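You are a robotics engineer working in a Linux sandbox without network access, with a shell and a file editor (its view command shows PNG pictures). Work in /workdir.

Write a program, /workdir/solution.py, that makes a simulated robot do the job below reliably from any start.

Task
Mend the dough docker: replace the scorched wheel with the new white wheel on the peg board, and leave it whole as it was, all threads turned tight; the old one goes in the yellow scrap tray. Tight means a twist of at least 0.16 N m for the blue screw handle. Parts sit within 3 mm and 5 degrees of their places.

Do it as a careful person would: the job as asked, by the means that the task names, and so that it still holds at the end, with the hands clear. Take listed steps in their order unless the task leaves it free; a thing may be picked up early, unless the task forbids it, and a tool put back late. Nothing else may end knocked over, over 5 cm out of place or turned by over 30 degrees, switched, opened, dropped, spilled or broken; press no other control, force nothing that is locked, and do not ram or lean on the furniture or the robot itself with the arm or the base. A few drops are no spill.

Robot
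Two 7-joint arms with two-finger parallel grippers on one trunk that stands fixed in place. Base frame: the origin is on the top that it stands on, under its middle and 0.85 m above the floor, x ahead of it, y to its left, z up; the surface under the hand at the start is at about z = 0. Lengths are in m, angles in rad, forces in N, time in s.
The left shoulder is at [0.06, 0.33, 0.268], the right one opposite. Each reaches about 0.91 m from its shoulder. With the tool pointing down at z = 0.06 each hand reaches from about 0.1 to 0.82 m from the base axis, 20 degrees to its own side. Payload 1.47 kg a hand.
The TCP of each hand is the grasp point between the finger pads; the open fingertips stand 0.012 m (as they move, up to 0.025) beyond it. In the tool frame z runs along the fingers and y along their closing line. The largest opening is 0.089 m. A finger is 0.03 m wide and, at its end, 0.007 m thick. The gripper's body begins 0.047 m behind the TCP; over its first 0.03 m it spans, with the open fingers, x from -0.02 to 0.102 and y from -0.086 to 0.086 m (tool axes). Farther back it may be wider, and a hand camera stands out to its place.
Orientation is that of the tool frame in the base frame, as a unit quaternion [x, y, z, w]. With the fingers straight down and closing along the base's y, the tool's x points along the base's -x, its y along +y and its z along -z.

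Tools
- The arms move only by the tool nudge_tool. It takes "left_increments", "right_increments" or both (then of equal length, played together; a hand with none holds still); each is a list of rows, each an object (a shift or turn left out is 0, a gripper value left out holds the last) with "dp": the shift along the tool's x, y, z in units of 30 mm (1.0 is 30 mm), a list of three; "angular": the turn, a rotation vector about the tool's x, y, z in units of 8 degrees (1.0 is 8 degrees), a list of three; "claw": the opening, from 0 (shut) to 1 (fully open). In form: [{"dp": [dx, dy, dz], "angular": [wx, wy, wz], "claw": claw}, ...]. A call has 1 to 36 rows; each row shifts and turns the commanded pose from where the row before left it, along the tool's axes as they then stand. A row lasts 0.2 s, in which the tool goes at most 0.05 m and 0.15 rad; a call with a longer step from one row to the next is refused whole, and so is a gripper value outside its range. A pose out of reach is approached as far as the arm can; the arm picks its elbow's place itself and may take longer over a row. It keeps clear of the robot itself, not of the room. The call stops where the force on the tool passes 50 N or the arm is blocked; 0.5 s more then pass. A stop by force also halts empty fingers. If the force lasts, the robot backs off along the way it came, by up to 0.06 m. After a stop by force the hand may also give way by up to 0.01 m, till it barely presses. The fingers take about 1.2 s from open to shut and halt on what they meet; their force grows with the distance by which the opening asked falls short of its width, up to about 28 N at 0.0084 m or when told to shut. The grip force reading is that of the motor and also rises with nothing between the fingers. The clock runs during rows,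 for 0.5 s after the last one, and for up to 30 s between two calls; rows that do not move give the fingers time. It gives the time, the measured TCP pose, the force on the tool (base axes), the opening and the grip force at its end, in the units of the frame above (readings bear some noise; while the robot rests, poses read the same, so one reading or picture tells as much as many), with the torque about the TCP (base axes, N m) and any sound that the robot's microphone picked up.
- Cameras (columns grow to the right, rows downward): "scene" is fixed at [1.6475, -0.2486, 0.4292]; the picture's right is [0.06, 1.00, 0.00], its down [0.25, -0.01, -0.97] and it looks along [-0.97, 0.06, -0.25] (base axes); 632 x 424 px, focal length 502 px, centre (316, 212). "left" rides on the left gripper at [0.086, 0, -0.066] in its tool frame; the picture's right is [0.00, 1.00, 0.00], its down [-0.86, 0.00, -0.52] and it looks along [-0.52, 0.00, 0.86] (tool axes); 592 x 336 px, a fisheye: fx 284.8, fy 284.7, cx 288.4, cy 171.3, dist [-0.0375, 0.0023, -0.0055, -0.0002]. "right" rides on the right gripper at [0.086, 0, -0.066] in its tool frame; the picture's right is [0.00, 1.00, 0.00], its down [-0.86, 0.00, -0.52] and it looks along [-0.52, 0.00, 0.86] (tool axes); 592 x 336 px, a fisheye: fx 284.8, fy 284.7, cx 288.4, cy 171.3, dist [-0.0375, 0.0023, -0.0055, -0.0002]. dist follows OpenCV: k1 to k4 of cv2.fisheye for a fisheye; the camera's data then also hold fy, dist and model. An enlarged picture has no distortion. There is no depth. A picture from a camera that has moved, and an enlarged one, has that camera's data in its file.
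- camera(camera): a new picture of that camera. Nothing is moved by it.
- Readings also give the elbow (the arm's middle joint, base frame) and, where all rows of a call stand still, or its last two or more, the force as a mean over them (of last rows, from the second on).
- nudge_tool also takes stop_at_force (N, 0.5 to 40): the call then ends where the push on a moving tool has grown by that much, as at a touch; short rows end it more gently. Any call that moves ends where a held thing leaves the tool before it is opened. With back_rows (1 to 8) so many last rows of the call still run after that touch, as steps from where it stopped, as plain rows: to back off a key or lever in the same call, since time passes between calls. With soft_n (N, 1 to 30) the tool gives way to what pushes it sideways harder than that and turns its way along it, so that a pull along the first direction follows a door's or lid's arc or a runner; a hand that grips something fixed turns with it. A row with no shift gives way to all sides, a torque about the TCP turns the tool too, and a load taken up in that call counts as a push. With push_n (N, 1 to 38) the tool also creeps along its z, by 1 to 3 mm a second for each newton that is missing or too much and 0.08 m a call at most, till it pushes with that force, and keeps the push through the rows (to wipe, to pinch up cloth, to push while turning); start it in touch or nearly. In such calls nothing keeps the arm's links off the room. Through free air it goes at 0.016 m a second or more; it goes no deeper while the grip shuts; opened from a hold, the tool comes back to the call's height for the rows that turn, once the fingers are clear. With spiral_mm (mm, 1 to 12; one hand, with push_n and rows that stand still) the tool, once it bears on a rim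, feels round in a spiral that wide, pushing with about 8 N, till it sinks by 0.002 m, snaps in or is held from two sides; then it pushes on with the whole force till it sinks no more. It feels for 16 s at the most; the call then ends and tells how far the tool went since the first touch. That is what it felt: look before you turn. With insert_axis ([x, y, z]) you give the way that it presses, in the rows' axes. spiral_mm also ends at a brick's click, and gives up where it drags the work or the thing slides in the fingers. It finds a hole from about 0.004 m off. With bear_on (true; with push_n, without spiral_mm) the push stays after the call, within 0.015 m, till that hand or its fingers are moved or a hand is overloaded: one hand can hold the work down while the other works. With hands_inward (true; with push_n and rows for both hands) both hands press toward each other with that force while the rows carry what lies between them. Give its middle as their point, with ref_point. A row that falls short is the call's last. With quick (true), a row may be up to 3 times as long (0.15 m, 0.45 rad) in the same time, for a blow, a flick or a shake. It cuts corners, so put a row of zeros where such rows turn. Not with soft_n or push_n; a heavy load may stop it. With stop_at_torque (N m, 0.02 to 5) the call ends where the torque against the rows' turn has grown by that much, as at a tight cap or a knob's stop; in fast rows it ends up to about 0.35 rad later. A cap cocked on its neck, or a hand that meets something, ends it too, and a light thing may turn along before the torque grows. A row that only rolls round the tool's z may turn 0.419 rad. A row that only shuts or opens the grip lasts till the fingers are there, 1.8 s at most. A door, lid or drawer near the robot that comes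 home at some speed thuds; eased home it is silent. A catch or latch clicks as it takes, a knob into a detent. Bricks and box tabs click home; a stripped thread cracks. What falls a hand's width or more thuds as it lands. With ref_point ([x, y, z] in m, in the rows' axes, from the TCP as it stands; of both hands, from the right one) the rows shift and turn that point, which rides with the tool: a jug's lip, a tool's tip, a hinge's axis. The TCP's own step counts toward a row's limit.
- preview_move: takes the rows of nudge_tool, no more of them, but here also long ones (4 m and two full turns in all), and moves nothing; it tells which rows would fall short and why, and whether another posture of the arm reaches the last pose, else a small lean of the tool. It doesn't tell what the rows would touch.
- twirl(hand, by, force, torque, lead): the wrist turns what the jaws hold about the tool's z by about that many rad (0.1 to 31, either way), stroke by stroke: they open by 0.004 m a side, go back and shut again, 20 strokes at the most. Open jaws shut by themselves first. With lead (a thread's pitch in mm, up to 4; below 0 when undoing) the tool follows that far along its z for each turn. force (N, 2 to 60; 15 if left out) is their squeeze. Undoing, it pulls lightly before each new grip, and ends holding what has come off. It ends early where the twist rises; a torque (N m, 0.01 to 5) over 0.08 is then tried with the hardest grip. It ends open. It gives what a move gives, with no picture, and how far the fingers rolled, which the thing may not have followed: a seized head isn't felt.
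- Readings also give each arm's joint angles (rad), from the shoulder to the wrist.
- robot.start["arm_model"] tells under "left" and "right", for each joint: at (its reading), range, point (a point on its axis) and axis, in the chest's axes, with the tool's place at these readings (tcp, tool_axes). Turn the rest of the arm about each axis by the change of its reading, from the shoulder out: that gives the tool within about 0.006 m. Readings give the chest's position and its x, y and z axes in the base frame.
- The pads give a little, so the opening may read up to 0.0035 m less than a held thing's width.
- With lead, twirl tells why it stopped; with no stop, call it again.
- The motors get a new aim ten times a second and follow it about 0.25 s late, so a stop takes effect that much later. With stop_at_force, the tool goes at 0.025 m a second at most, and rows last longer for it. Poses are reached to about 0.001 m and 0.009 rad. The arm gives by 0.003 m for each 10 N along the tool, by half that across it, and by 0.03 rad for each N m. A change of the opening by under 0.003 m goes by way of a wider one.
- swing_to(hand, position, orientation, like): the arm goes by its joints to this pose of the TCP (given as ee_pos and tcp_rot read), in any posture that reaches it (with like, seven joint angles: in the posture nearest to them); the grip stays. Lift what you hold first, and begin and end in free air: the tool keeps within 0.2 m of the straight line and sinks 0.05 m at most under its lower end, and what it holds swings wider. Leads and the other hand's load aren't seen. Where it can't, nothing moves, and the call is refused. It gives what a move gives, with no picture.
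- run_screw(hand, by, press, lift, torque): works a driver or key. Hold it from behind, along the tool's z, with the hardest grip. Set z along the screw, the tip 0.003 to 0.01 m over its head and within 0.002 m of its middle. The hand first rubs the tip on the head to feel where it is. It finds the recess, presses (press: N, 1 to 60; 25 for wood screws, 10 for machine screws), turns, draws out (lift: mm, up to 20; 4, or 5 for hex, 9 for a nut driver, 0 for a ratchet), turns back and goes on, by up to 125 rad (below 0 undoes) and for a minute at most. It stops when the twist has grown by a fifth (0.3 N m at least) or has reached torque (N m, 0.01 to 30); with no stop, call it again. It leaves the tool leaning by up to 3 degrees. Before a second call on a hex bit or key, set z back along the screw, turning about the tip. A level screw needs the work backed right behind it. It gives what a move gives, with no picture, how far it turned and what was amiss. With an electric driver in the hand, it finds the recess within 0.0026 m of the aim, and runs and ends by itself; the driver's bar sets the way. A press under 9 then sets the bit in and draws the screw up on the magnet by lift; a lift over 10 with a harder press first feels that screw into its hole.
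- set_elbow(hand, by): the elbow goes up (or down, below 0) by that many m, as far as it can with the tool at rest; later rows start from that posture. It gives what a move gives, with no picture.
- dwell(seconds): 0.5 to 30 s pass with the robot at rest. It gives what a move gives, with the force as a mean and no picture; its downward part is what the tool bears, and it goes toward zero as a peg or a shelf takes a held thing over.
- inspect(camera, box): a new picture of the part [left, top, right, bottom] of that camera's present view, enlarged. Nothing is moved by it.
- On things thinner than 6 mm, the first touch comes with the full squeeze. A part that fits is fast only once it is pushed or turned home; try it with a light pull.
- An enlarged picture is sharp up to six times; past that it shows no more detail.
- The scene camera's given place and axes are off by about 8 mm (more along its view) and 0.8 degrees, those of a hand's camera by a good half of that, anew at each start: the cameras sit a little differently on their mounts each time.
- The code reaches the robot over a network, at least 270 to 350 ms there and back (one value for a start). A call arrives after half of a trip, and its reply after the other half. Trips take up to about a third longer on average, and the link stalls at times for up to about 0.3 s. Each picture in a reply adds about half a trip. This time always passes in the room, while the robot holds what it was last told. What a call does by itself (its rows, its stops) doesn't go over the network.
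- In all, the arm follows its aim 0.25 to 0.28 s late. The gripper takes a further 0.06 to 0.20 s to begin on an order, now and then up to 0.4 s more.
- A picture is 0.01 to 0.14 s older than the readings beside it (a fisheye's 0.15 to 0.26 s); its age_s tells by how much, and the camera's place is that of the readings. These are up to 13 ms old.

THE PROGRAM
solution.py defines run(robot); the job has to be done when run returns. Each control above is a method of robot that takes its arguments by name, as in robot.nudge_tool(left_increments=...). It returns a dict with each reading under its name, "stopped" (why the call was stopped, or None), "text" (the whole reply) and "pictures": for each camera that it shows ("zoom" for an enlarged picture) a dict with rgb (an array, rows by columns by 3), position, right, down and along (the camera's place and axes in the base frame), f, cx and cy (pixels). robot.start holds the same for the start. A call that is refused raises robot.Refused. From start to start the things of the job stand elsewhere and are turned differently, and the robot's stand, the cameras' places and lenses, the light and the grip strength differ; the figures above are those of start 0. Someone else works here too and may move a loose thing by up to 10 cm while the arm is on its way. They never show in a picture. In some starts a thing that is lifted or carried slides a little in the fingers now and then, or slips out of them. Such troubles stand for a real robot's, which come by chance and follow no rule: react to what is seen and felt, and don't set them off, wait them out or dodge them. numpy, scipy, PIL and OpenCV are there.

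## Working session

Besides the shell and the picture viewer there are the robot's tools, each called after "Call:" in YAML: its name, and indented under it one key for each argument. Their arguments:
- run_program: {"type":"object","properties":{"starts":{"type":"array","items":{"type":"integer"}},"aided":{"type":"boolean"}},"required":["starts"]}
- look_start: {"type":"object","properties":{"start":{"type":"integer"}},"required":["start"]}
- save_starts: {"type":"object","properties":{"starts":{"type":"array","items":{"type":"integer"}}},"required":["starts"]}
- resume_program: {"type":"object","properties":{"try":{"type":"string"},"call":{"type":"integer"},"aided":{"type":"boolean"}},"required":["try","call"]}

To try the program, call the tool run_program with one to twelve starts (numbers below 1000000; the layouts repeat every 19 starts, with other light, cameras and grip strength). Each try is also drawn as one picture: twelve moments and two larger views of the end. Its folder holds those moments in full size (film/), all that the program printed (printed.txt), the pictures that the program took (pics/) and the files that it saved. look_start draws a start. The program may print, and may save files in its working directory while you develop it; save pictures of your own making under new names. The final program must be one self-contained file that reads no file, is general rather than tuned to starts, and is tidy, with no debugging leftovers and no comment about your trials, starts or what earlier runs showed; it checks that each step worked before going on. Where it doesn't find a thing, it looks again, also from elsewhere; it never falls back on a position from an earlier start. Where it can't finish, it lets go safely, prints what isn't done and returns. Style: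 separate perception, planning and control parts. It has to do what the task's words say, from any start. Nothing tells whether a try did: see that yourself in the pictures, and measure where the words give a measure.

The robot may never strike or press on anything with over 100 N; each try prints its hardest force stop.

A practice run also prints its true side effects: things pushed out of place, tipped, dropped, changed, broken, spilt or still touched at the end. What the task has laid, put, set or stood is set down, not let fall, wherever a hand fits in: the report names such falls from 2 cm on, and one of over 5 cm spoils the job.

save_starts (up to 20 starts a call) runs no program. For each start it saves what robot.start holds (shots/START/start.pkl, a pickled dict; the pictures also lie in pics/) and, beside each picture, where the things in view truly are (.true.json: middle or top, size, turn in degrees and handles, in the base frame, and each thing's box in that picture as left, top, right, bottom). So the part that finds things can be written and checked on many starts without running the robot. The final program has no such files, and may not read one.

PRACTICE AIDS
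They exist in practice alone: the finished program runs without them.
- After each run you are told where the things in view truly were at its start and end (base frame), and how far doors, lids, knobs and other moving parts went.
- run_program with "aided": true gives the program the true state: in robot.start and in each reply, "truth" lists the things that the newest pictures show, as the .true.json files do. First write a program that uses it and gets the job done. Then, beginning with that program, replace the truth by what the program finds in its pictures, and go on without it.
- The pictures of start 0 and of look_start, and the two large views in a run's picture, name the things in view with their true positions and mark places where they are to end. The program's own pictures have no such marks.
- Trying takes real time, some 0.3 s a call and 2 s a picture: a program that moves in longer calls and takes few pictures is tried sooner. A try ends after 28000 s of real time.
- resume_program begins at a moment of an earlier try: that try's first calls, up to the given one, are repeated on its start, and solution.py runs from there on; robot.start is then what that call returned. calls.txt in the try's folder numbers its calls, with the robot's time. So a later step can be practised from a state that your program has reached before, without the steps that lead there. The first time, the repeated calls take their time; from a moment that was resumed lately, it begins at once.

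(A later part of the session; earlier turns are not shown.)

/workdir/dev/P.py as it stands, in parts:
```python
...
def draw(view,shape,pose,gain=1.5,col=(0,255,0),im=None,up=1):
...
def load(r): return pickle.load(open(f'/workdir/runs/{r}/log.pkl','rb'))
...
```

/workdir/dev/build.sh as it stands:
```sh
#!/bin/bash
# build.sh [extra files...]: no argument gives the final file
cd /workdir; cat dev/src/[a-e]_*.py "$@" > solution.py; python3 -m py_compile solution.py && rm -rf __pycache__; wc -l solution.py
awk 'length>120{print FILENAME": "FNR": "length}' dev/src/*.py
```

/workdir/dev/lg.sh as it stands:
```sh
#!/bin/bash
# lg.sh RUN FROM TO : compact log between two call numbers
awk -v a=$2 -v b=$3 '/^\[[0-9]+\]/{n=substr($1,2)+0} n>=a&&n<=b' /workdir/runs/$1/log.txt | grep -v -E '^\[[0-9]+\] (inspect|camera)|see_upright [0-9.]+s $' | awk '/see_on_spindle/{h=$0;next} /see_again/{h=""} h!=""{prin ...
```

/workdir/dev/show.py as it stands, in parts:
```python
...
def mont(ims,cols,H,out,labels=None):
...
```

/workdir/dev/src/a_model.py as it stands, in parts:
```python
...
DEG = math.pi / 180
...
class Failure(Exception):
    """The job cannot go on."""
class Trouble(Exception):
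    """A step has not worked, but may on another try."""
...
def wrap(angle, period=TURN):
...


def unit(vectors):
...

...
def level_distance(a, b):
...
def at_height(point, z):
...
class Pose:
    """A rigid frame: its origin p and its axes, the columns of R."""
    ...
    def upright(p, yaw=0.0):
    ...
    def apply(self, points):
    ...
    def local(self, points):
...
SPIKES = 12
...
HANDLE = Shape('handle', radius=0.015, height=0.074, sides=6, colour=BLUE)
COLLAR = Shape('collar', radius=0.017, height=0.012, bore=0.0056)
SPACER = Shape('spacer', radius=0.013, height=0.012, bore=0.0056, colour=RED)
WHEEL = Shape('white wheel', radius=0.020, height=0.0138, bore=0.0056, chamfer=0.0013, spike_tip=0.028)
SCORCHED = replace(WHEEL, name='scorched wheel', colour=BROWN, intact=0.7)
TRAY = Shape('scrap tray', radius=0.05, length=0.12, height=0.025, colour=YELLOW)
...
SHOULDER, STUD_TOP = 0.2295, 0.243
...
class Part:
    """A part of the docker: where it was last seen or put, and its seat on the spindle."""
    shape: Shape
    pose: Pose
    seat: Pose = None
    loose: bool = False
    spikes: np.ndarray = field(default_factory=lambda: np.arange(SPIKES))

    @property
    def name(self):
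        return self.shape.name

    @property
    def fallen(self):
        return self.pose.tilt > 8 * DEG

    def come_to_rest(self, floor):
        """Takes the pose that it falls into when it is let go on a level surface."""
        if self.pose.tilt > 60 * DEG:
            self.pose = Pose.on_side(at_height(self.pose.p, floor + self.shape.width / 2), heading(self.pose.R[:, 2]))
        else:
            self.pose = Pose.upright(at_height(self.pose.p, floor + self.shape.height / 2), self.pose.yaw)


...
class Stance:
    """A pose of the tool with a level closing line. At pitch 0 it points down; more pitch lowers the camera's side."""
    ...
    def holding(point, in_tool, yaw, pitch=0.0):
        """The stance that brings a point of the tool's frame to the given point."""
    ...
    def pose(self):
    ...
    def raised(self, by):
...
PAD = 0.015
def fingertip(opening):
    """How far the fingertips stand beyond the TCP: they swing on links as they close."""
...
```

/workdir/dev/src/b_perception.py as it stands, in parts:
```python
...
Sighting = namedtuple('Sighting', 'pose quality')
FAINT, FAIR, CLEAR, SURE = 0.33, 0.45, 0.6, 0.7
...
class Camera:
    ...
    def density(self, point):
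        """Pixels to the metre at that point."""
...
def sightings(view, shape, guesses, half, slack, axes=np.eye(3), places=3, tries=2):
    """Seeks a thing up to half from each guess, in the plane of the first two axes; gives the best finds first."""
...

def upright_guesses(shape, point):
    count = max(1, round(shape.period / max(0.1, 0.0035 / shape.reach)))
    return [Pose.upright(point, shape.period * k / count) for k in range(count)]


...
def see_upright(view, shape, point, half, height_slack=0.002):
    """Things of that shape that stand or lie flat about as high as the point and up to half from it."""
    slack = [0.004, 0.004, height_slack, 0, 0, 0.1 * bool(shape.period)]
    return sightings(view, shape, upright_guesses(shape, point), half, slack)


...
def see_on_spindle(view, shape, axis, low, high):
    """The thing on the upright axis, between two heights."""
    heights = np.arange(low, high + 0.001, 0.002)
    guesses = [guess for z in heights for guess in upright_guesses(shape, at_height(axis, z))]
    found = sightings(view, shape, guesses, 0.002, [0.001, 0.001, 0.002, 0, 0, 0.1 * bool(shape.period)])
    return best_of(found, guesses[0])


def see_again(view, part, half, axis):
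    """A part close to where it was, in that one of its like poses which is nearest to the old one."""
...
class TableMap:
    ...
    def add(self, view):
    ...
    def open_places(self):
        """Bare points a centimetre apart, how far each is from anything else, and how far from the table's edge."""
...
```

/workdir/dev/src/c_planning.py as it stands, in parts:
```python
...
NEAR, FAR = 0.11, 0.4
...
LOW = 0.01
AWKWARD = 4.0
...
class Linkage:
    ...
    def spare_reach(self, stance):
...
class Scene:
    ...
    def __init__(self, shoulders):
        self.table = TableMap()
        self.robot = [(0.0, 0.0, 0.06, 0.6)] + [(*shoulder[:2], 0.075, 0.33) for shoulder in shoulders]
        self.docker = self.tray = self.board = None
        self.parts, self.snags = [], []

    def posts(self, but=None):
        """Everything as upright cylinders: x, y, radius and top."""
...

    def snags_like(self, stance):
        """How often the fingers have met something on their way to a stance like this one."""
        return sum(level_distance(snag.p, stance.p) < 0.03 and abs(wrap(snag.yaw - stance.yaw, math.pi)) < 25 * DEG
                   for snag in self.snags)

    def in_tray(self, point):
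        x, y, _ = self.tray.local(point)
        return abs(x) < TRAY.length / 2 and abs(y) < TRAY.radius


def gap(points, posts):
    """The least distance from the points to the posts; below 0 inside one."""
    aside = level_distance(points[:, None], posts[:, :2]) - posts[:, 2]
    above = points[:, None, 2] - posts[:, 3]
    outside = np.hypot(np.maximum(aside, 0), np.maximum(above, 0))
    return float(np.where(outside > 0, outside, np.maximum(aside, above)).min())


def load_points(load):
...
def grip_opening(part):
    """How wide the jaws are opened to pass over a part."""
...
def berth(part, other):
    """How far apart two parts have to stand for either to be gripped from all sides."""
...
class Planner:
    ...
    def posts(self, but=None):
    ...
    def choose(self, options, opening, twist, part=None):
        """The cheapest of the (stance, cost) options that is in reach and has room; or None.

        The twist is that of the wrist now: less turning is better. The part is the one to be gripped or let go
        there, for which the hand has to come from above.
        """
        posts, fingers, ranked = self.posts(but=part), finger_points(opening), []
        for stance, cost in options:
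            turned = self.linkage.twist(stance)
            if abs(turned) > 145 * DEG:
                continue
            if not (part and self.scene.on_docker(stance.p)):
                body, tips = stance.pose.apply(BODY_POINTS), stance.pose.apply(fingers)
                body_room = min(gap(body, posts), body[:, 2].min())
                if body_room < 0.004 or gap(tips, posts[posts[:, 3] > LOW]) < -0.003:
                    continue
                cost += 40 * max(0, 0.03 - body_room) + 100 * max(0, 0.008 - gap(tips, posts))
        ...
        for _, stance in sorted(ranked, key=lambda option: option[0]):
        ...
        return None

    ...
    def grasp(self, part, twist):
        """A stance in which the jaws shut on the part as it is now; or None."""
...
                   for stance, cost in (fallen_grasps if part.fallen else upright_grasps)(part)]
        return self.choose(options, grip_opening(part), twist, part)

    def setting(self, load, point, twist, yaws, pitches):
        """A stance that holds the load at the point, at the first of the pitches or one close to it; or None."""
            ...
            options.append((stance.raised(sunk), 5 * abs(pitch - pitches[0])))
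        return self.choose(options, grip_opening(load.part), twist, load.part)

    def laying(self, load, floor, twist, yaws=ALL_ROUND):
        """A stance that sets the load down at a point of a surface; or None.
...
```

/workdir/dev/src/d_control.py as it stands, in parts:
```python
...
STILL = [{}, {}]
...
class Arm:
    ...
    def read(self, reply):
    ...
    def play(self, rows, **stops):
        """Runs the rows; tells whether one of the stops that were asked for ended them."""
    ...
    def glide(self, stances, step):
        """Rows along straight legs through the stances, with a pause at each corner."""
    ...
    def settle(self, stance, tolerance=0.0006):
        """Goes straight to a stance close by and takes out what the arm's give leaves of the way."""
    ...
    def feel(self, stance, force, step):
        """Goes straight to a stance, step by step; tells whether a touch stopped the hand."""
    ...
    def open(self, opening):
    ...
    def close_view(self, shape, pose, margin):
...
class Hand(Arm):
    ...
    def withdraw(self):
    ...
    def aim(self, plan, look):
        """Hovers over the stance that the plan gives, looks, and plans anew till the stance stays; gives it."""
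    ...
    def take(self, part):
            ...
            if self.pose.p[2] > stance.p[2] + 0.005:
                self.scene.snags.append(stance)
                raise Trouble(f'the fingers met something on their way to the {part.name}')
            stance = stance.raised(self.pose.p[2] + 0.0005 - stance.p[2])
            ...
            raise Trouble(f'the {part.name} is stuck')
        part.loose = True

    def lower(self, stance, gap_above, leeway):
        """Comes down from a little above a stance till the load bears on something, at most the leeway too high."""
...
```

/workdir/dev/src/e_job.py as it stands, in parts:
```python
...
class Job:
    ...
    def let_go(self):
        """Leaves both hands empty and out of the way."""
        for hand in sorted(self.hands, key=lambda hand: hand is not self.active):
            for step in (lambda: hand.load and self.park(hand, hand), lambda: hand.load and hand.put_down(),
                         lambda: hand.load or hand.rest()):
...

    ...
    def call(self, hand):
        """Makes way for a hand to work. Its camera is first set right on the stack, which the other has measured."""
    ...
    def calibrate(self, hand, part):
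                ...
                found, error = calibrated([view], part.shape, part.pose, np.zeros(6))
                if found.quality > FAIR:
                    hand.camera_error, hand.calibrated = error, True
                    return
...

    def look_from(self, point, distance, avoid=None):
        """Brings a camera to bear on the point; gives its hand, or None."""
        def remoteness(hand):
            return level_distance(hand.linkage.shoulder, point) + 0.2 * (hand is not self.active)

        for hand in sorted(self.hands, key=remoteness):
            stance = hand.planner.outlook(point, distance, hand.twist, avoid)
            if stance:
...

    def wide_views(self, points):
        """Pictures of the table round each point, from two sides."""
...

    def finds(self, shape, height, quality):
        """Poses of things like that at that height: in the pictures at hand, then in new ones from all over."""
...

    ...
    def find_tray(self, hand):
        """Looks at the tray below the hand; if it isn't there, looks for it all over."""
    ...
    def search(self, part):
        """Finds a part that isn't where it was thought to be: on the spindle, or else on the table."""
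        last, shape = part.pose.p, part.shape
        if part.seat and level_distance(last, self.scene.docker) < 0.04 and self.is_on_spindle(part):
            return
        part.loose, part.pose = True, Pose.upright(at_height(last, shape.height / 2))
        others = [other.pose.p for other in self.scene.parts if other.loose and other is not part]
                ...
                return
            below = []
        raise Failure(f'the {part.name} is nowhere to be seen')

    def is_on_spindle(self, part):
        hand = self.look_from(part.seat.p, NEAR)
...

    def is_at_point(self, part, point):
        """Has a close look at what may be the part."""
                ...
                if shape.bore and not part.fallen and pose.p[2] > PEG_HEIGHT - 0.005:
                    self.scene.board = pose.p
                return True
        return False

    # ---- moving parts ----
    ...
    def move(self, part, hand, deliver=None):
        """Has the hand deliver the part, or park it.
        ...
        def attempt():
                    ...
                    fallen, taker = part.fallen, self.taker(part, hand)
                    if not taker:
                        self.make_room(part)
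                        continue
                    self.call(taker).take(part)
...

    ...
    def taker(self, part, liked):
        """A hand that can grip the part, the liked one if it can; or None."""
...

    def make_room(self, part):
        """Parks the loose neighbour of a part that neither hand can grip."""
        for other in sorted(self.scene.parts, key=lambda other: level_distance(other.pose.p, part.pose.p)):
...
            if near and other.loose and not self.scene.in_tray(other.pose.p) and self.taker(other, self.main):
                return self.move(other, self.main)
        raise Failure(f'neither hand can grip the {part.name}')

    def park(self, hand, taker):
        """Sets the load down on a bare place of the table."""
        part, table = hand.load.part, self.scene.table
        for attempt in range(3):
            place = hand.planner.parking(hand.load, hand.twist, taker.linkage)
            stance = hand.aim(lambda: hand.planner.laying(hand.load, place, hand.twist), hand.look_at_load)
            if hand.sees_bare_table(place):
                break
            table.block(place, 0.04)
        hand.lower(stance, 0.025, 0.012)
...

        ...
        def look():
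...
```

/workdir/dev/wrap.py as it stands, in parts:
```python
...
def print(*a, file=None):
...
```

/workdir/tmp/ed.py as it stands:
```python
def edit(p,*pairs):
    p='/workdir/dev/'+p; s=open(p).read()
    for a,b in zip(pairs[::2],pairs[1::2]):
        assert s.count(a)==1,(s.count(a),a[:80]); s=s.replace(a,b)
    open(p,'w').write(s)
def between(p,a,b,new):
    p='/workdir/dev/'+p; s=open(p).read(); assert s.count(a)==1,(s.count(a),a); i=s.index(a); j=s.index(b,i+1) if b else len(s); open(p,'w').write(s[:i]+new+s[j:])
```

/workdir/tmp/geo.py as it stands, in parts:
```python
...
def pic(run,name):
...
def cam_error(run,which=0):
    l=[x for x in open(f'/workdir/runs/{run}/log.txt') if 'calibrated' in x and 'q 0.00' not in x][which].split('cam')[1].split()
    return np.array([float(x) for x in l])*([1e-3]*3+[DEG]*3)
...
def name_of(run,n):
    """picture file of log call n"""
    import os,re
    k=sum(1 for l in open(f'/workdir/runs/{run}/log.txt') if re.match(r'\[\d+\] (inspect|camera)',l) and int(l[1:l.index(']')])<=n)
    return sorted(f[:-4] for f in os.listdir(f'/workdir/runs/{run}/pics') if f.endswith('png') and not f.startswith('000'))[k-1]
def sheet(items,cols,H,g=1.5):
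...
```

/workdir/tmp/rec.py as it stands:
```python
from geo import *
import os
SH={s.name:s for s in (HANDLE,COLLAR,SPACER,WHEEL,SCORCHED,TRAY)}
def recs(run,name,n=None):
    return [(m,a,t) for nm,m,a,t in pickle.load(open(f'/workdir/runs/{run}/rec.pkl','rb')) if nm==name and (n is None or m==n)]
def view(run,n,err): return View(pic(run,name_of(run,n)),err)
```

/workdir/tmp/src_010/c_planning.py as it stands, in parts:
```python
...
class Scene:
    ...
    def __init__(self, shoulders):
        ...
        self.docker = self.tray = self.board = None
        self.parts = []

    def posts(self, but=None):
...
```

```bash
cd /workdir; dev/lg.sh 014_start45 207 236 150 | grep -v -E 'see_dropped|see_upright'; grep -n 'see_again.*white' runs/014_start45/log.txt | sed -n 2,3p | cut -c1-120; cd tmp; python3 - <<'EOF'
from rec import *
import re
run='014_start45'
ms=[int(l[1:l.index(']')]) for l in open(f'/workdir/runs/{run}/log.txt') if re.match(r'\[\d+\] (inspect|camera)',l)]
sel=[m for m in ms if 212<=m<=232]; print(sel)
sheet([(run,n) for n in sel[:4]],4,260)
EOF
```

```text
 see_in_hand spacer q 0.82 p -.0004 .0001 .0206 tilt 1.2 yaw 15  slid -0.4 0.1 -0.3
208 l settle.follow n3 p .4314 .0208 .2789 y75 p1 w .0252 f -0.2 -0.1 -0.4 tz 0.00  
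209 l settle.follow n3 p .4326 .0208 .2780 y75 p1 w .0252 f -0.1 0.2 0.1 tz 0.03  
210 l settle.follow n3 p .4323 .0204 .2778 y75 w .0252 f 0.1 0.1 -0.1 tz -0.01  
211 l lower.feel n15 p .4317 .0212 .2226 y75 w .0252 f -0.1 0.8 -0.9 tz -0.03  
212 l lower.feel n12 p .4315 .0212 .2160 y75 w .0252 f 0.6 0.3 0.9 tz 0.01 STOP F 
213 l release.open n1 p .4315 .0212 .2159 y75 w .0391 f -0.2 0.0 0.2 tz 0.02  
214 l rise.follow n5 p .4305 .0204 .2887 y75 w .0391 f -0.2 0.3 0.4 tz 0.00  
 see_again spacer q 0.74 p .4318 .0204 .1953 yaw 0 
== move white wheel left
== take white wheel
216 l take.open n1 p .4305 .0204 .2885 y75 w .0690 f -0.0 -0.2 -0.1 tz -0.02  
217 l cross.follow n13 p .3834 -.1193 .0993 y60 w .0690 f 0.1 -0.6 -0.3 tz 0.01  
 see_again white wheel q 0.83 p .3819 -.1204 .0070 yaw -15 
219 l take.feel n16 p .3832 -.1213 .0326 y60 w .0690 f -0.3 -0.2 1.1 tz 0.00 STOP F 
Trying again: the fingers met something on their way to the white wheel.
== recover white wheel
220 l rise.follow n6 p .3833 -.1215 .1063 y60 w .0690 f 0.1 0.1 0.3 tz 0.00  
== take white wheel
221 l cross.follow n7 p .3819 -.1207 .0999 y90 w .0690 f -0.1 -0.2 0.1 tz -0.01  
 see_again white wheel q 0.00 p .3819 -.1204 .0070 yaw -15 
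Trying again: the white wheel is not where it was.
== recover white wheel
223 l rise.follow n5 p .3809 -.1205 .1758 y90 w .0690 f -0.4 -0.1 0.4 tz 0.00  
== search white wheel
224 l cross.follow n9 p .3813 -.0588 .4045 y90 p-20 w .0690 f -0.4 0.3 0.3 tz 0.00  
== stretch
226 l stretch.swing n0 p .2594 .3597 .4298 y64 w .0690 f -0.9 -0.3 -0.4 tz 0.00  
== stretch
227 r stretch.swing n0 p .4835 -.0111 .4304 y-53 w .0613 f 0.6 0.5 0.4 tz 0.03  
228 r cross.follow n13 p .4387 -.1796 .1148 y-60 w .0613 f 0.3 0.0 -0.5 tz 0.02  
 see_any_way white wheel q 0.87 p .4273 -.1587 .0070 yaw 14 
 shows_hole True
== stretch
230 r cross.follow n12 p .4389 -.1779 .4305 y-60 w .0613 f -0.4 0.0 0.5 tz -0.02  
231 r stretch.swing n0 p .2606 -.3599 .4303 y-63 w .0613 f 0.6 0.2 -0.1 tz 0.00  
== stretch
232 l stretch.swing n0 p .4841 .0127 .4301 y53 w .0690 f 0.4 1.5 -0.2 tz -0.01  
== take white wheel
233 l cross.follow n13 p .4252 -.1590 .0988 y29 w .0690 f 0.2 -0.3 -0.2 tz 0.02  
 see_again white wheel q 0.83 p .4270 -.1587 .0072 yaw 14 
235 l take.feel n15 p .4272 -.1586 .0236 y29 w .0690 f 0.7 0.7 0.1 tz -0.01  
236 l settle.follow n3 p .4270 -.1585 .0247 y29 w .0690 f 0.5 0.1 -0.2 tz 0.03  
145:    see_again 0.2s white wheel q 0.80 p 0.3821 -0.1203 0.0068 tilt 0.0 yaw -15 
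231:    see_again 0.2s white wheel q 0.87 p 0.2615 0.2095 0.0273 tilt 0.0 yaw 28 
[215, 218, 222, 225, 229]
```

View /workdir/tmp/a.png

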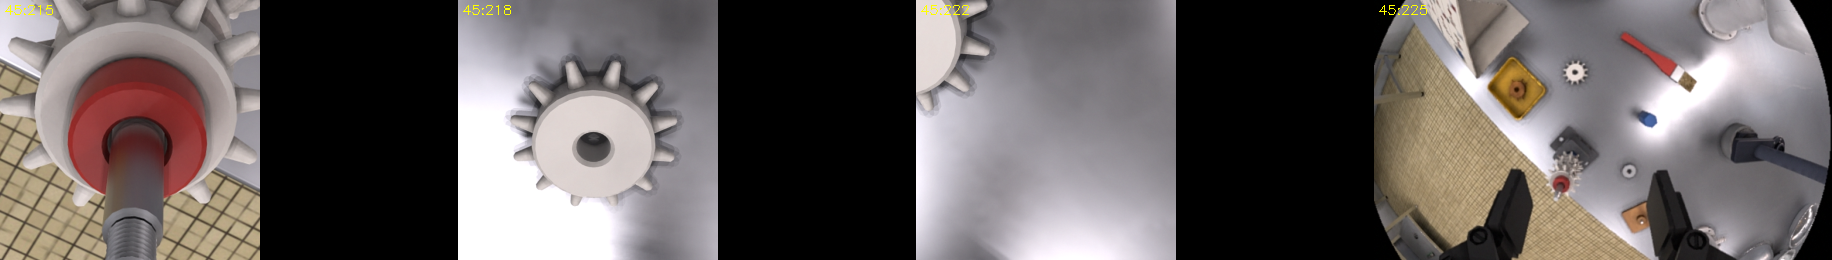

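```bash
cd /workdir/tmp; cp -r ../dev/src src_014; python3 - <<'EOF'
from ed import *
edit('src/c_planning.py',
'''gap(tips, posts[posts[:, 3] > LOW]) < -0.003:''','''gap(tips, posts[posts[:, 3] > LOW]) < 0:''',
'''        return self.choose(options, grip_opening(load.part), twist, load.part)

    def laying(''','''        return self.choose(options, load.part.shape.width, twist, load.part)

    def laying(''',
'''    def setting(self, load, point, twist, yaws, pitches):''','''    def dragging(self, part, way, twist):
        """A stance in which the shut jaws bear on top of the part and can go on by that way; or None."""
        top = at_height(part.pose.p, part.pose.apply(part.shape.corners)[:, 2].max())
        stances = [Stance.holding(top, [PAD * np.sign(pitch), 0, fingertip(0.0)], yaw, pitch)
                   for yaw in ALL_ROUND for pitch in np.radians([0, 15, -15, 30, -30, -45])]
        return self.choose([(stance, 5 * abs(stance.pitch)) for stance in stances
                            if self.linkage.spare_reach(replace(stance, p=stance.p + way)) > 0.005], 0.0, twist, part)

    def setting(self, load, point, twist, yaws, pitches):''',
'''    def in_tray(self, point):
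        x, y, _ = self.tray.local(point)
        return abs(x) < TRAY.length / 2 and abs(y) < TRAY.radius
''','''    def in_tray(self, point):
        x, y, _ = self.tray.local(point)
        return abs(x) < TRAY.length / 2 and abs(y) < TRAY.radius

    def way_out(self, part):
        """A short shift that gives the fingers room round a part: to the tray's middle, or to the open table."""
        if self.in_tray(part.pose.p):
            return at_height(self.tray.p - part.pose.p, 0.0)
        places, room, _ = self.table.open_places()
        room = np.minimum(room, level_distance(places, self.docker) - 0.07)
        costs = level_distance(places, part.pose.p) + 10 * np.maximum(0, 0.05 - room)
        return 0.04 * unit(at_height(places[costs.argmin()] - part.pose.p, 0.0))
''',
'''    def snags_like(self, stance):
        """How often the fingers have met something on their way to a stance like this one."""
        return sum(level_distance(snag.p, stance.p) < 0.03 and abs(wrap(snag.yaw - stance.yaw, math.pi)) < 25 * DEG
                   for snag in self.snags)

''','',
'''        self.parts, self.snags = [], []
''','''        self.parts = []
''',
'''        options = [(stance, cost + AWKWARD * self.scene.snags_like(stance))
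                   for stance, cost in (fallen_grasps if part.fallen else upright_grasps)(part)]
''','''        options = [(stance, cost + AWKWARD * sum(abs(wrap(yaw - stance.yaw, math.pi)) < 25 * DEG for yaw in part.snags))
                   for stance, cost in (fallen_grasps if part.fallen else upright_grasps)(part)]
''',
'''        """A stance in which the jaws shut on the part as it is now; or None."""''',
'''        """A stance in which the jaws shut on the part as it is now, unlike those that have snagged; or None."""''')
edit('src/a_model.py',
'''    """A part of the docker: where it was last seen or put, and its seat on the spindle."""''',
'''    """A part of the docker: where it was last seen or put, its seat, and the yaws at which the fingers snagged."""''',
'''    spikes: np.ndarray = field(default_factory=lambda: np.arange(SPIKES))
''','''    spikes: np.ndarray = field(default_factory=lambda: np.arange(SPIKES))
    snags: tuple = ()
''')
edit('src/d_control.py',
'''                self.scene.snags.append(stance)
''','''                part.snags += (stance.yaw,)
''',
'''        part.loose = True

    def lower(''','''        part.loose, part.snags = True, ()

    def drag(self, part, way):
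        """Slides a part along, with the tips of the shut jaws on top of it."""
        self.open(0.0)
        stance = self.aim(lambda: self.planner.dragging(part, way, self.twist), lambda: self.look(part))
        self.settle(stance.raised(0.02), 0.002)
        if not self.feel(stance.raised(-0.015), 3, 0.002) or self.pose.p[2] > stance.p[2] + 0.008:
            raise Trouble(f'the fingers do not come to bear on the {part.name}')
        self.play(STILL + self.glide([replace(self.stance, p=self.pose.p + way)], 0.002) + STILL, push_n=3)
        part.pose, part.snags = Pose(part.pose.p + way, part.pose.R), ()
        self.withdraw()

    def lower(''')
edit('src/e_job.py',
'''        def remoteness(hand):
            return level_distance(hand.linkage.shoulder, point) + 0.2 * (hand is not self.active)

        for hand in sorted(self.hands, key=remoteness):
''','''        for hand in sorted(self.hands, key=lambda hand: hand is not self.active):
''',
'''                    if not taker:
                        self.make_room(part)
''','''                    if not taker or len(part.snags) > 1:
                        self.make_room(part)
''')
between('src/e_job.py','    def make_room(self, part):','    def park(self, hand, taker):','''    def make_room(self, part):
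        """For a part that the jaws don't get round: parks its loose neighbour, or drags it to where there is room."""
        scene, part.snags = self.scene, ()
        for other in scene.parts:
            near = other is not part and level_distance(other.pose.p, part.pose.p) < 0.9 * berth(part, other)
            if near and other.loose and not scene.in_tray(other.pose.p) and self.taker(other, self.main):
                return self.move(other, self.main)
        if part.loose and level_distance(part.pose.p, scene.board) > 0.01:
            way = scene.way_out(part)
            for hand in (self.active, *self.hands):
                if hand.planner.dragging(part, way, hand.twist):
                    self.call(hand).drag(part, way)
                    return self.is_at_point(part, part.pose.p) or self.search(part)
        if not self.taker(part, self.main):
            raise Failure(f'neither hand can grip the {part.name}')

''')
edit('src/d_control.py','''        part.pose, part.snags = Pose(part.pose.p + way, part.pose.R), ()''','''        part.pose = Pose(part.pose.p + way, part.pose.R)''')
edit('src/e_job.py',
'''        if part.seat and level_distance(last, self.scene.docker) < 0.04 and self.is_on_spindle(part):
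            return
''','''        by_spindle = part.seat and level_distance(last, self.scene.docker) < 0.04
        if by_spindle and self.is_on_spindle(part, CLEAR):
            return
''',
'''            below = []
        raise Failure(f'the {part.name} is nowhere to be seen')
''','''            below = []
        if not (by_spindle and self.is_on_spindle(part, FAIR)):
            raise Failure(f'the {part.name} is nowhere to be seen')
''',
'''                    self.scene.board = pose.p
''','''                    self.scene.board = pose.p
                if level_distance(pose.p, self.scene.tray.p) < 0.12:
                    self.find_tray(hand)
''')
between('src/e_job.py','    def is_on_spindle(self, part):','    def is_at_point(','''    def is_on_spindle(self, part, quality):
        low, high = part.seat.p[2] - 0.002, STUD_TOP + part.shape.height / 2
        for hand in self.looks(part.seat.p, NEAR):
            found = see_on_spindle(hand.close_view(part.shape, part.seat, 0.03), part.shape, part.seat.p, low, high)
            if found.quality > quality:
                part.pose, part.loose = found.pose, False
                return True
        return False

''')
between('src/e_job.py','    def wide_views(self, points):','    def finds(','''    def looks(self, point, distance):
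        """Brings a camera to bear on the point from one side, then from another; gives its hand each time."""
        hand = None
        for _ in range(2):
            hand = self.look_from(point, distance, hand and hand.stance.yaw)
            if not hand:
                return
            yield hand

    def wide_views(self, points):
        """Pictures of the table round each point."""
        for point in points:
            for hand in self.looks(point, FAR):
                view = hand.view()
                self.scene.table.add(view)
                yield view

''')
edit('src/b_perception.py',
'''def upright_guesses(shape, point):
    count = max(1, round(shape.period / max(0.1, 0.0035 / shape.reach)))
''','''def upright_guesses(view, shape, point):
    step = np.clip(6 / view.density(point), 0.0014, 0.0035) / shape.reach
    count = max(1, round(shape.period / (0.1 if shape.length else step)))
''',
'''upright_guesses(shape, point), half, slack)''','''upright_guesses(view, shape, point), half, slack)''',
'''upright_guesses(shape, at_height(axis, z))]
    found = sightings(view, shape, guesses, 0.002, [0.001, 0.001, 0.002, 0, 0, 0.1 * bool(shape.period)])
''','''upright_guesses(view, shape, at_height(axis, z))]
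    found = sightings(view, shape, guesses, 0.002, [0.001, 0.001, 0.002, 0, 0, 0.1 * bool(shape.period)], tries=4)
''')
EOF
cd /workdir; dev/build.sh; cat > tmp/reg.py <<'EOF'
import sys
from rec import *
src=sys.argv[1]; G={}
for f in sorted(glob.glob(f'{src}/[a-b]_*.py')): exec(compile(open(f).read(),f,'exec'),G)
S={s.name:s for s in (G[k] for k in 'HANDLE COLLAR SPACER WHEEL SCORCHED'.split())}
out={}
t0=time.time()
for run in sorted(os.listdir('/workdir/runs')):
    if run[:3] not in sys.argv[3].split(',') or not os.path.exists(f'/workdir/runs/{run}/rec.pkl'): continue
    for nm,n,a,t in pickle.load(open(f'/workdir/runs/{run}/rec.pkl','rb')):
        if nm=='see_on_spindle':
            v=G['View'](pic(run,name_of(run,n)),a[0]); f=G[nm](v,S[a[1]],*a[2:]); key=(run,n,a[1],'spindle')
        elif nm=='see_again' and a[1][3] and abs(a[1][2][2,2])>0.99:
            v=G['View'](pic(run,name_of(run,n)),a[0]); f=G[nm](v,G['Part'](S[a[1][0]],G['Pose'](a[1][1],a[1][2]),loose=True),*a[2:]); key=(run,n,a[1][0],'loose')
        else: continue
        out[key]=(f.quality,f.pose.p,f.pose.yaw)
pickle.dump(out,open(sys.argv[2],'wb')); print(len(out),time.time()-t0)
EOF
cd tmp; export OMP_NUM_THREADS=1; (python3 reg.py src_014 old.pkl 014 & python3 reg.py ../dev/src new.pkl 014; wait); cat > cmp.py <<'EOF'
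import pickle,numpy as np,collections
o,n=(pickle.load(open(f,'rb')) for f in ('old.pkl','new.pkl'))
g=collections.defaultdict(list)
for k in n:
    if k in o:
        g[k[2:]].append((o[k][0],n[k][0]))
        if abs(o[k][0]-n[k][0])>0.08 or 0<n[k][0]<0.6: print(k[0][-2:],k[1:],round(o[k][0],2),round(n[k][0],2),np.round((n[k][1]-o[k][1])*1e3,1),round(np.degrees(n[k][2])))
for k,v in g.items():
    v=np.array(v); v=v[v[:,1]>0]; print(k,len(v),np.round(np.percentile(v[:,0],[0,10,50]),2),np.round(np.percentile(v[:,1],[0,10,50]),2))
EOF
python3 cmp.py
```

```text
1847 solution.py
351 112.0971794128418
351 136.29634547233582
39 (177, 'white wheel', 'loose') 0.64 0.9 [ 0.   0.  -0.1] 3
42 (176, 'white wheel', 'spindle') 0.51 0.7 [ 0.   0.  -0.1] 18
43 (161, 'white wheel', 'loose') 0.6 0.87 [ 0.   0.  -0.1] -4
45 (176, 'white wheel', 'spindle') 0.49 0.65 [-0.   0.1 -0.2] 19
45 (179, 'white wheel', 'spindle') 0.49 0.67 [-0.   0.1 -0.2] 19
46 (137, 'scorched wheel', 'spindle') 0.58 0.58 [-0.  0.  0.] 17
48 (71, 'collar', 'spindle') 0.58 0.58 [-0.  -0.1 -0.1] 0
49 (139, 'scorched wheel', 'spindle') 0.46 0.66 [-3.4 -0.3 -3.3] 18
49 (187, 'scorched wheel', 'loose') 0.62 0.72 [ 0.  -0.2  0.3] 13
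50 (193, 'white wheel', 'spindle') 0.49 0.7 [ 0.   0.1 -0.2] 19
50 (235, 'white wheel', 'spindle') 0.36 0.65 [-0.8  2.7 -2.8] 19
50 (238, 'white wheel', 'spindle') 0.51 0.76 [-0.  0. -0.] 19
('handle', 'spindle') 22 [0.89 0.91 0.93] [0.89 0.91 0.93]
('handle', 'loose') 32 [0.81 0.89 0.91] [0.82 0.89 0.91]
('collar', 'spindle') 22 [0.58 0.62 0.74] [0.58 0.62 0.74]
('collar', 'loose') 34 [0.78 0.81 0.89] [0.78 0.81 0.89]
('white wheel', 'spindle') 51 [0.36 0.51 0.71] [0.64 0.67 0.72]
('scorched wheel', 'spindle') 24 [0.46 0.61 0.65] [0.58 0.62 0.65]
('white wheel', 'loose') 58 [0.6  0.76 0.81] [0.7  0.77 0.82]
('spacer', 'spindle') 23 [0.69 0.7  0.74] [0.69 0.7  0.74]
('spacer', 'loose') 34 [0.79 0.8  0.91] [0.79 0.8  0.91]
('scorched wheel', 'loose') 26 [0.62 0.65 0.78] [0.65 0.67 0.78]
```

```bash
cd /workdir/tmp; export OMP_NUM_THREADS=1; cat > t20.py <<'EOF'
from rec import *
for run in sorted(os.listdir('/workdir/runs')):
    if run[:3] not in ('010','011','014'): continue
    for n,a,t in recs(run,'see_on_spindle'):
        if a[4]-a[3]>0.006:
            v=view(run,n,a[0]); f=see_on_spindle(v,SH[a[1]],*a[2:])
            others={s.name[:7]:round(see_on_spindle(v,s,a[2],a[3],STUD_TOP+s.height/2).quality,2) for s in (COLLAR,SPACER,WHEEL) if s.name!=a[1]} if a[1]!='handle' else ''
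            print(run[-2:],n,a[1],round(f.quality,2),round(f.pose.p[2],4),others)
EOF
cat > t21.py <<'EOF'
from rec import *
# what would the next ring up score on a stack where it is missing?
nxt={('scorched wheel',0.182):(SPACER,0.1952),('white wheel',0.182):(SPACER,0.1952),('spacer',0.195):(WHEEL,0.2081),('white wheel',0.208):(COLLAR,0.221),('collar',0.221):(HANDLE,0.2665)}
import collections; o=collections.defaultdict(list)
for s in range(39,46):
    run=f'014_start{s}'
    for n,a,t in recs(run,'see_on_spindle'):
        z=(a[3]+a[4])/2; k=[k for k in nxt if k[0]==a[1] and abs(k[1]-z)<0.004]
        if k and n>150:
            sh,h=nxt[k[0]]; v=view(run,n,a[0]); o[sh.name].append(round(see_on_spindle(v,sh,a[2],h-0.002,STUD_TOP+sh.height/2).quality,2))
print(dict(o))
EOF
(python3 t20.py > m1.txt & python3 t21.py > m2.txt; wait); cat m1.txt m2.txt
```

```text
25 83 collar 0.64 0.2262 {'spacer': 0.0, 'white w': 0.35}
26 191 spacer 0.0 0.1932 {'collar': 0.31, 'white w': 0.54}
29 63 handle 0.88 0.2741 
31 62 handle 0.87 0.2731 
31 160 white wheel 0.75 0.2091 {'collar': 0.36, 'spacer': 0.0}
32 65 handle 0.89 0.2737 
32 319 collar 0.65 0.2265 {'spacer': 0.0, 'white w': 0.35}
36 79 collar 0.62 0.2271 {'spacer': 0.0, 'white w': 0.43}
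36 376 handle 0.0 0.2645 
37 80 collar 0.68 0.2253 {'spacer': 0.0, 'white w': 0.38}
50 238 white wheel 0.76 0.2089 {'collar': 0.37, 'spacer': 0.0}
{'spacer': [0.0, 0.0, 0.0, 0.0, 0.0, 0.0, 0.0, 0.0, 0.0, 0.0, 0.0], 'white wheel': [0.0, 0.0, 0.0, 0.0, 0.0, 0.0, 0.0], 'collar': [0.19, 0.21, 0.2, 0.2, 0.17, 0.28, 0.18], 'handle': [0.0, 0.0, 0.0, 0.0, 0.0, 0.0, 0.0]}
```

```bash
cd /workdir/tmp; export OMP_NUM_THREADS=1; python3 - <<'EOF'
from rec import *
ims=[];labs=[]
for run,n in (('010_start25',83),('011_start32',319),('011_start36',79),('011_start37',80)):
    n,a,t=recs(run,'see_on_spindle',n)[0]; v=view(run,n,a[0]); f=see_on_spindle(v,COLLAR,*a[2:])
    tr=[x for x in t if x['name']=='steel collar'][0]; print(run,np.round(f.pose.p,4),tr['centre'],tr.get('tilt'))
    ims.append(draw(v,COLLAR,f.pose,1.2)); labs.append(run[-2:])
mont(ims,4,336,'/workdir/tmp/a.png',labs)
EOF
```

```text
010_start25 [ 0.4691 -0.0116  0.2262] [0.467, -0.014, 0.221] 0
011_start32 [ 0.5404 -0.0173  0.2265] [0.537, -0.014, 0.221] 0
011_start36 [0.6107 0.0582 0.2271] [0.608, 0.056, 0.221] 0
011_start37 [ 0.4678 -0.0121  0.2253] [0.466, -0.013, 0.221] 0
```

View /workdir/tmp/a.png

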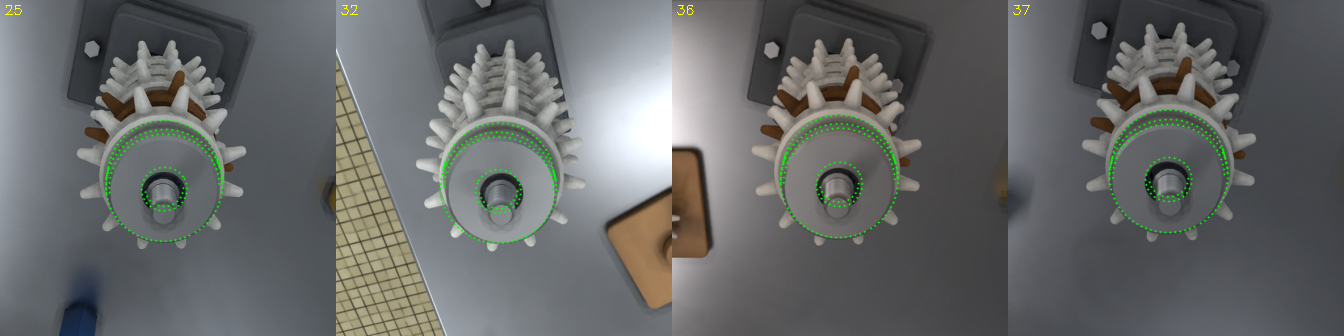

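```bash
cd /workdir/tmp; export OMP_NUM_THREADS=1; python3 - <<'EOF'
from ed import *
between('src/b_perception.py','def see_on_spindle(','def see_again(','''def see_on_spindle(view, shape, axis, low, high):
    """The thing on the upright axis, between two heights; a fit that strays from the axis counts less."""
    slack, found = [0.001, 0.001, 0.002, 0, 0, 0.1 * bool(shape.period)], []
    for heights in np.array_split(np.arange(low, high + 0.001, 0.002), max(1, round((high - low) / 0.006))):
        guesses = [guess for z in heights for guess in upright_guesses(view, shape, at_height(axis, z))]
        found += sightings(view, shape, guesses, 0.002, slack, tries=4)
    return max(found, key=lambda sighting: sighting.quality - 60 * max(0.0015, level_distance(sighting.pose.p, axis)),
               default=Sighting(guesses[0], 0.0))


''')
EOF
cd /workdir; dev/build.sh; cd tmp; sed -i 's/^            others=.*/            others=[x["centre"] for x in t if x["name"].endswith(a[1]) and x["centre"][2]>0.2]/' t20.py; (python3 t20.py > m1.txt & python3 reg.py ../dev/src new.pkl 014; wait); cat m1.txt; python3 cmp.py | tail -10
```

```text
1849 solution.py
351 104.92546129226685
25 83 collar 0.63 0.2242 [[0.467, -0.014, 0.221]]
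26 191 spacer 0.0 0.2452 []
29 63 handle 0.88 0.274 [[0.608, 0.057, 0.274]]
31 62 handle 0.87 0.273 [[0.608, 0.057, 0.274]]
31 160 white wheel 0.75 0.2091 [[0.608, 0.056, 0.208]]
32 65 handle 0.89 0.2737 [[0.537, -0.014, 0.274]]
32 319 collar 0.63 0.2219 [[0.537, -0.014, 0.221]]
36 79 collar 0.54 0.2189 [[0.608, 0.056, 0.221]]
36 376 handle 0.0 0.2765 []
37 80 collar 0.61 0.2204 [[0.466, -0.013, 0.221]]
50 238 white wheel 0.76 0.2089 []
('handle', 'spindle') 22 [0.89 0.91 0.93] [0.89 0.91 0.93]
('handle', 'loose') 32 [0.81 0.89 0.91] [0.82 0.89 0.91]
('collar', 'spindle') 22 [0.58 0.62 0.74] [0.58 0.62 0.74]
('collar', 'loose') 34 [0.78 0.81 0.89] [0.78 0.81 0.89]
('white wheel', 'spindle') 51 [0.36 0.51 0.71] [0.64 0.67 0.72]
('scorched wheel', 'spindle') 24 [0.46 0.61 0.65] [0.58 0.62 0.65]
('white wheel', 'loose') 58 [0.6  0.76 0.81] [0.7  0.77 0.82]
('spacer', 'spindle') 23 [0.69 0.7  0.74] [0.69 0.7  0.74]
('spacer', 'loose') 34 [0.79 0.8  0.91] [0.79 0.8  0.91]
('scorched wheel', 'loose') 26 [0.62 0.65 0.78] [0.65 0.67 0.78]
```

```bash
cd /workdir/tmp; export OMP_NUM_THREADS=1; python3 - <<'EOF'
from ed import *
edit('src/e_job.py','''        by_spindle = part.seat and level_distance(last, self.scene.docker) < 0.04
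        if by_spindle and self.is_on_spindle(part, CLEAR):
''','''        if part.seat and level_distance(last, self.scene.docker) < 0.04 and self.is_on_spindle(part):
''','''        if not (by_spindle and self.is_on_spindle(part, FAIR)):
            raise Failure(f'the {part.name} is nowhere to be seen')
''','''        raise Failure(f'the {part.name} is nowhere to be seen')
''','def is_on_spindle(self, part, quality):','def is_on_spindle(self, part):','''            if found.quality > quality:
                part.pose, part.loose''','''            if found.quality > FAIR:
                part.pose, part.loose''')
import pickle,numpy as np,collections
n=pickle.load(open('new.pkl','rb')); g=collections.defaultdict(list)
for k,v in n.items():
    if k[3]=='spindle' and v[0]>0:
        z=min((0.2665,0.221,0.2081,0.1952,0.1823),key=lambda z:abs(z-v[1][2])); g[k[2],z].append(round((v[1][2]-z)*1e3,1))
for k,v in g.items(): print(k,len(v),min(v),np.median(v),max(v))
EOF
cd /workdir; dev/build.sh; for r in runs/014_start*; do echo -n "${r: -2}: "; awk '/== tighten/{t=1;printf "| ";next} t&&/tighten/{for(i=1;i<=NF;i++){if($i=="tz")tz=$(i+1); if($i~/^y-?[0-9]/)y=substr($i,2)}; printf "%s@%d ",tz,(y+720-135+30)%60-30; next} /==/{t=0}' $r/log.txt; echo; done; grep -h -o 'see_in_hand [0-9.]*s [a-z ]* q [0-9.]*' runs/014*/log.txt | awk '{n=$3; q=$NF; if(q<0.6) print n,q}' | tr '\n' ';'; grep -h -c 'heard' runs/014*/log.txt | tr '\n' ' '; grep -h -o "heard[^']*" runs/014*/log.txt | sort | uniq -c
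```

```text
('handle', 0.2665) 22 -0.2 0.15000000000000002 0.4
('collar', 0.221) 22 -0.5 0.05 0.8
('white wheel', 0.2081) 36 -0.1 0.4 1.0
('spacer', 0.1952) 23 -0.2 0.3 1.0
('scorched wheel', 0.1823) 24 -4.2 0.5 3.7
('white wheel', 0.1823) 15 -0.0 0.4 1.1
1847 solution.py
39: | 0.00@10 0.21@8 0.23@6 0.21@4 0.24@2 0.25@1 0.28@-2 0.27@-4 
40: | 0.18@8 0.25@6 0.28@4 0.24@2 0.26@0 0.32@-2 0.29@-4 
41: | 0.07@11 0.12@9 0.15@7 0.22@6 0.28@3 0.25@2 0.23@0 0.31@-2 0.30@-4 
42: | 0.18@7 0.21@5 0.18@3 0.24@1 0.30@-1 0.27@-3 
43: | 0.02@10 0.20@8 0.20@6 0.24@4 0.25@2 0.29@0 0.30@-2 
44: | -0.01@12 0.21@10 0.20@8 0.23@6 0.24@4 0.26@2 0.35@0 0.28@-2 
45: | 0.04@11 0.18@9 0.18@7 0.22@5 0.21@3 0.26@2 0.27@-1 0.34@-3 
46: 
47: | 0.04@13 0.11@11 0.19@9 0.24@7 0.24@5 0.23@3 0.29@1 0.30@-1 
48: | 0.06@8 0.19@7 0.24@5 0.26@3 0.26@1 0.33@-1 0.30@-3 
49: | 0.02@12 0.17@10 0.22@8 0.21@6 0.26@4 0.28@2 0.28@0 
50: 
scorched 0.00;0 0 0 0 0 0 0 0 0 0 0 0 
```

```bash
cd /workdir/tmp; export OMP_NUM_THREADS=1; python3 - <<'EOF'
from rec import *
n=pickle.load(open('new.pkl','rb')); o=pickle.load(open('old.pkl','rb')); ims=[];labs=[]
for k,val in n.items():
    if k[3]=='spindle' and k[2][:2]=='sc' and val[0]>0:
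        print(k[0][-2:],k[1],round(val[0],2),round((val[1][2]-0.1823)*1e3,1),round((o[k][1][2]-0.1823)*1e3,1),end=' | ')
        if abs(val[1][2]-0.1823)>0.0018:
            m,a,t=[r for r in recs(k[0],'see_on_spindle',k[1]) if r[1][1][:2]=='sc'][0]; v=view(k[0],m,a[0]); ims.append(draw(v,SCORCHED,Pose.upright(val[1],val[2]),1.5)); labs.append(f'{k[0][-2:]}:{m} {a[3]:.4f}')
mont(ims,4,336,'/workdir/tmp/a.png',labs)
EOF
```

```text
39 141 0.63 0.3 0.4 | 39 149 0.63 0.0 0.1 | 40 128 0.63 0.5 0.6 | 40 136 0.71 0.5 0.5 | 41 140 0.69 0.5 0.5 | 41 148 0.7 0.8 0.6 | 42 129 0.65 0.6 0.6 | 42 137 0.7 0.7 0.7 | 43 129 0.61 0.1 0.1 | 43 137 0.64 -0.3 -0.3 | 44 133 0.65 0.8 0.8 | 44 141 0.68 0.6 0.7 | 45 129 0.65 0.1 0.3 | 45 137 0.72 -0.1 -0.1 | 46 129 0.65 0.7 0.7 | 46 137 0.58 0.6 0.5 | 47 141 0.71 0.3 0.3 | 47 149 0.72 -4.2 -4.4 | 48 137 0.62 0.8 0.8 | 48 145 0.72 0.5 0.5 | 49 139 0.66 0.3 3.6 | 49 147 0.62 3.7 3.6 | 50 141 0.72 1.0 1.0 | 50 149 0.71 0.6 0.6 | 
```

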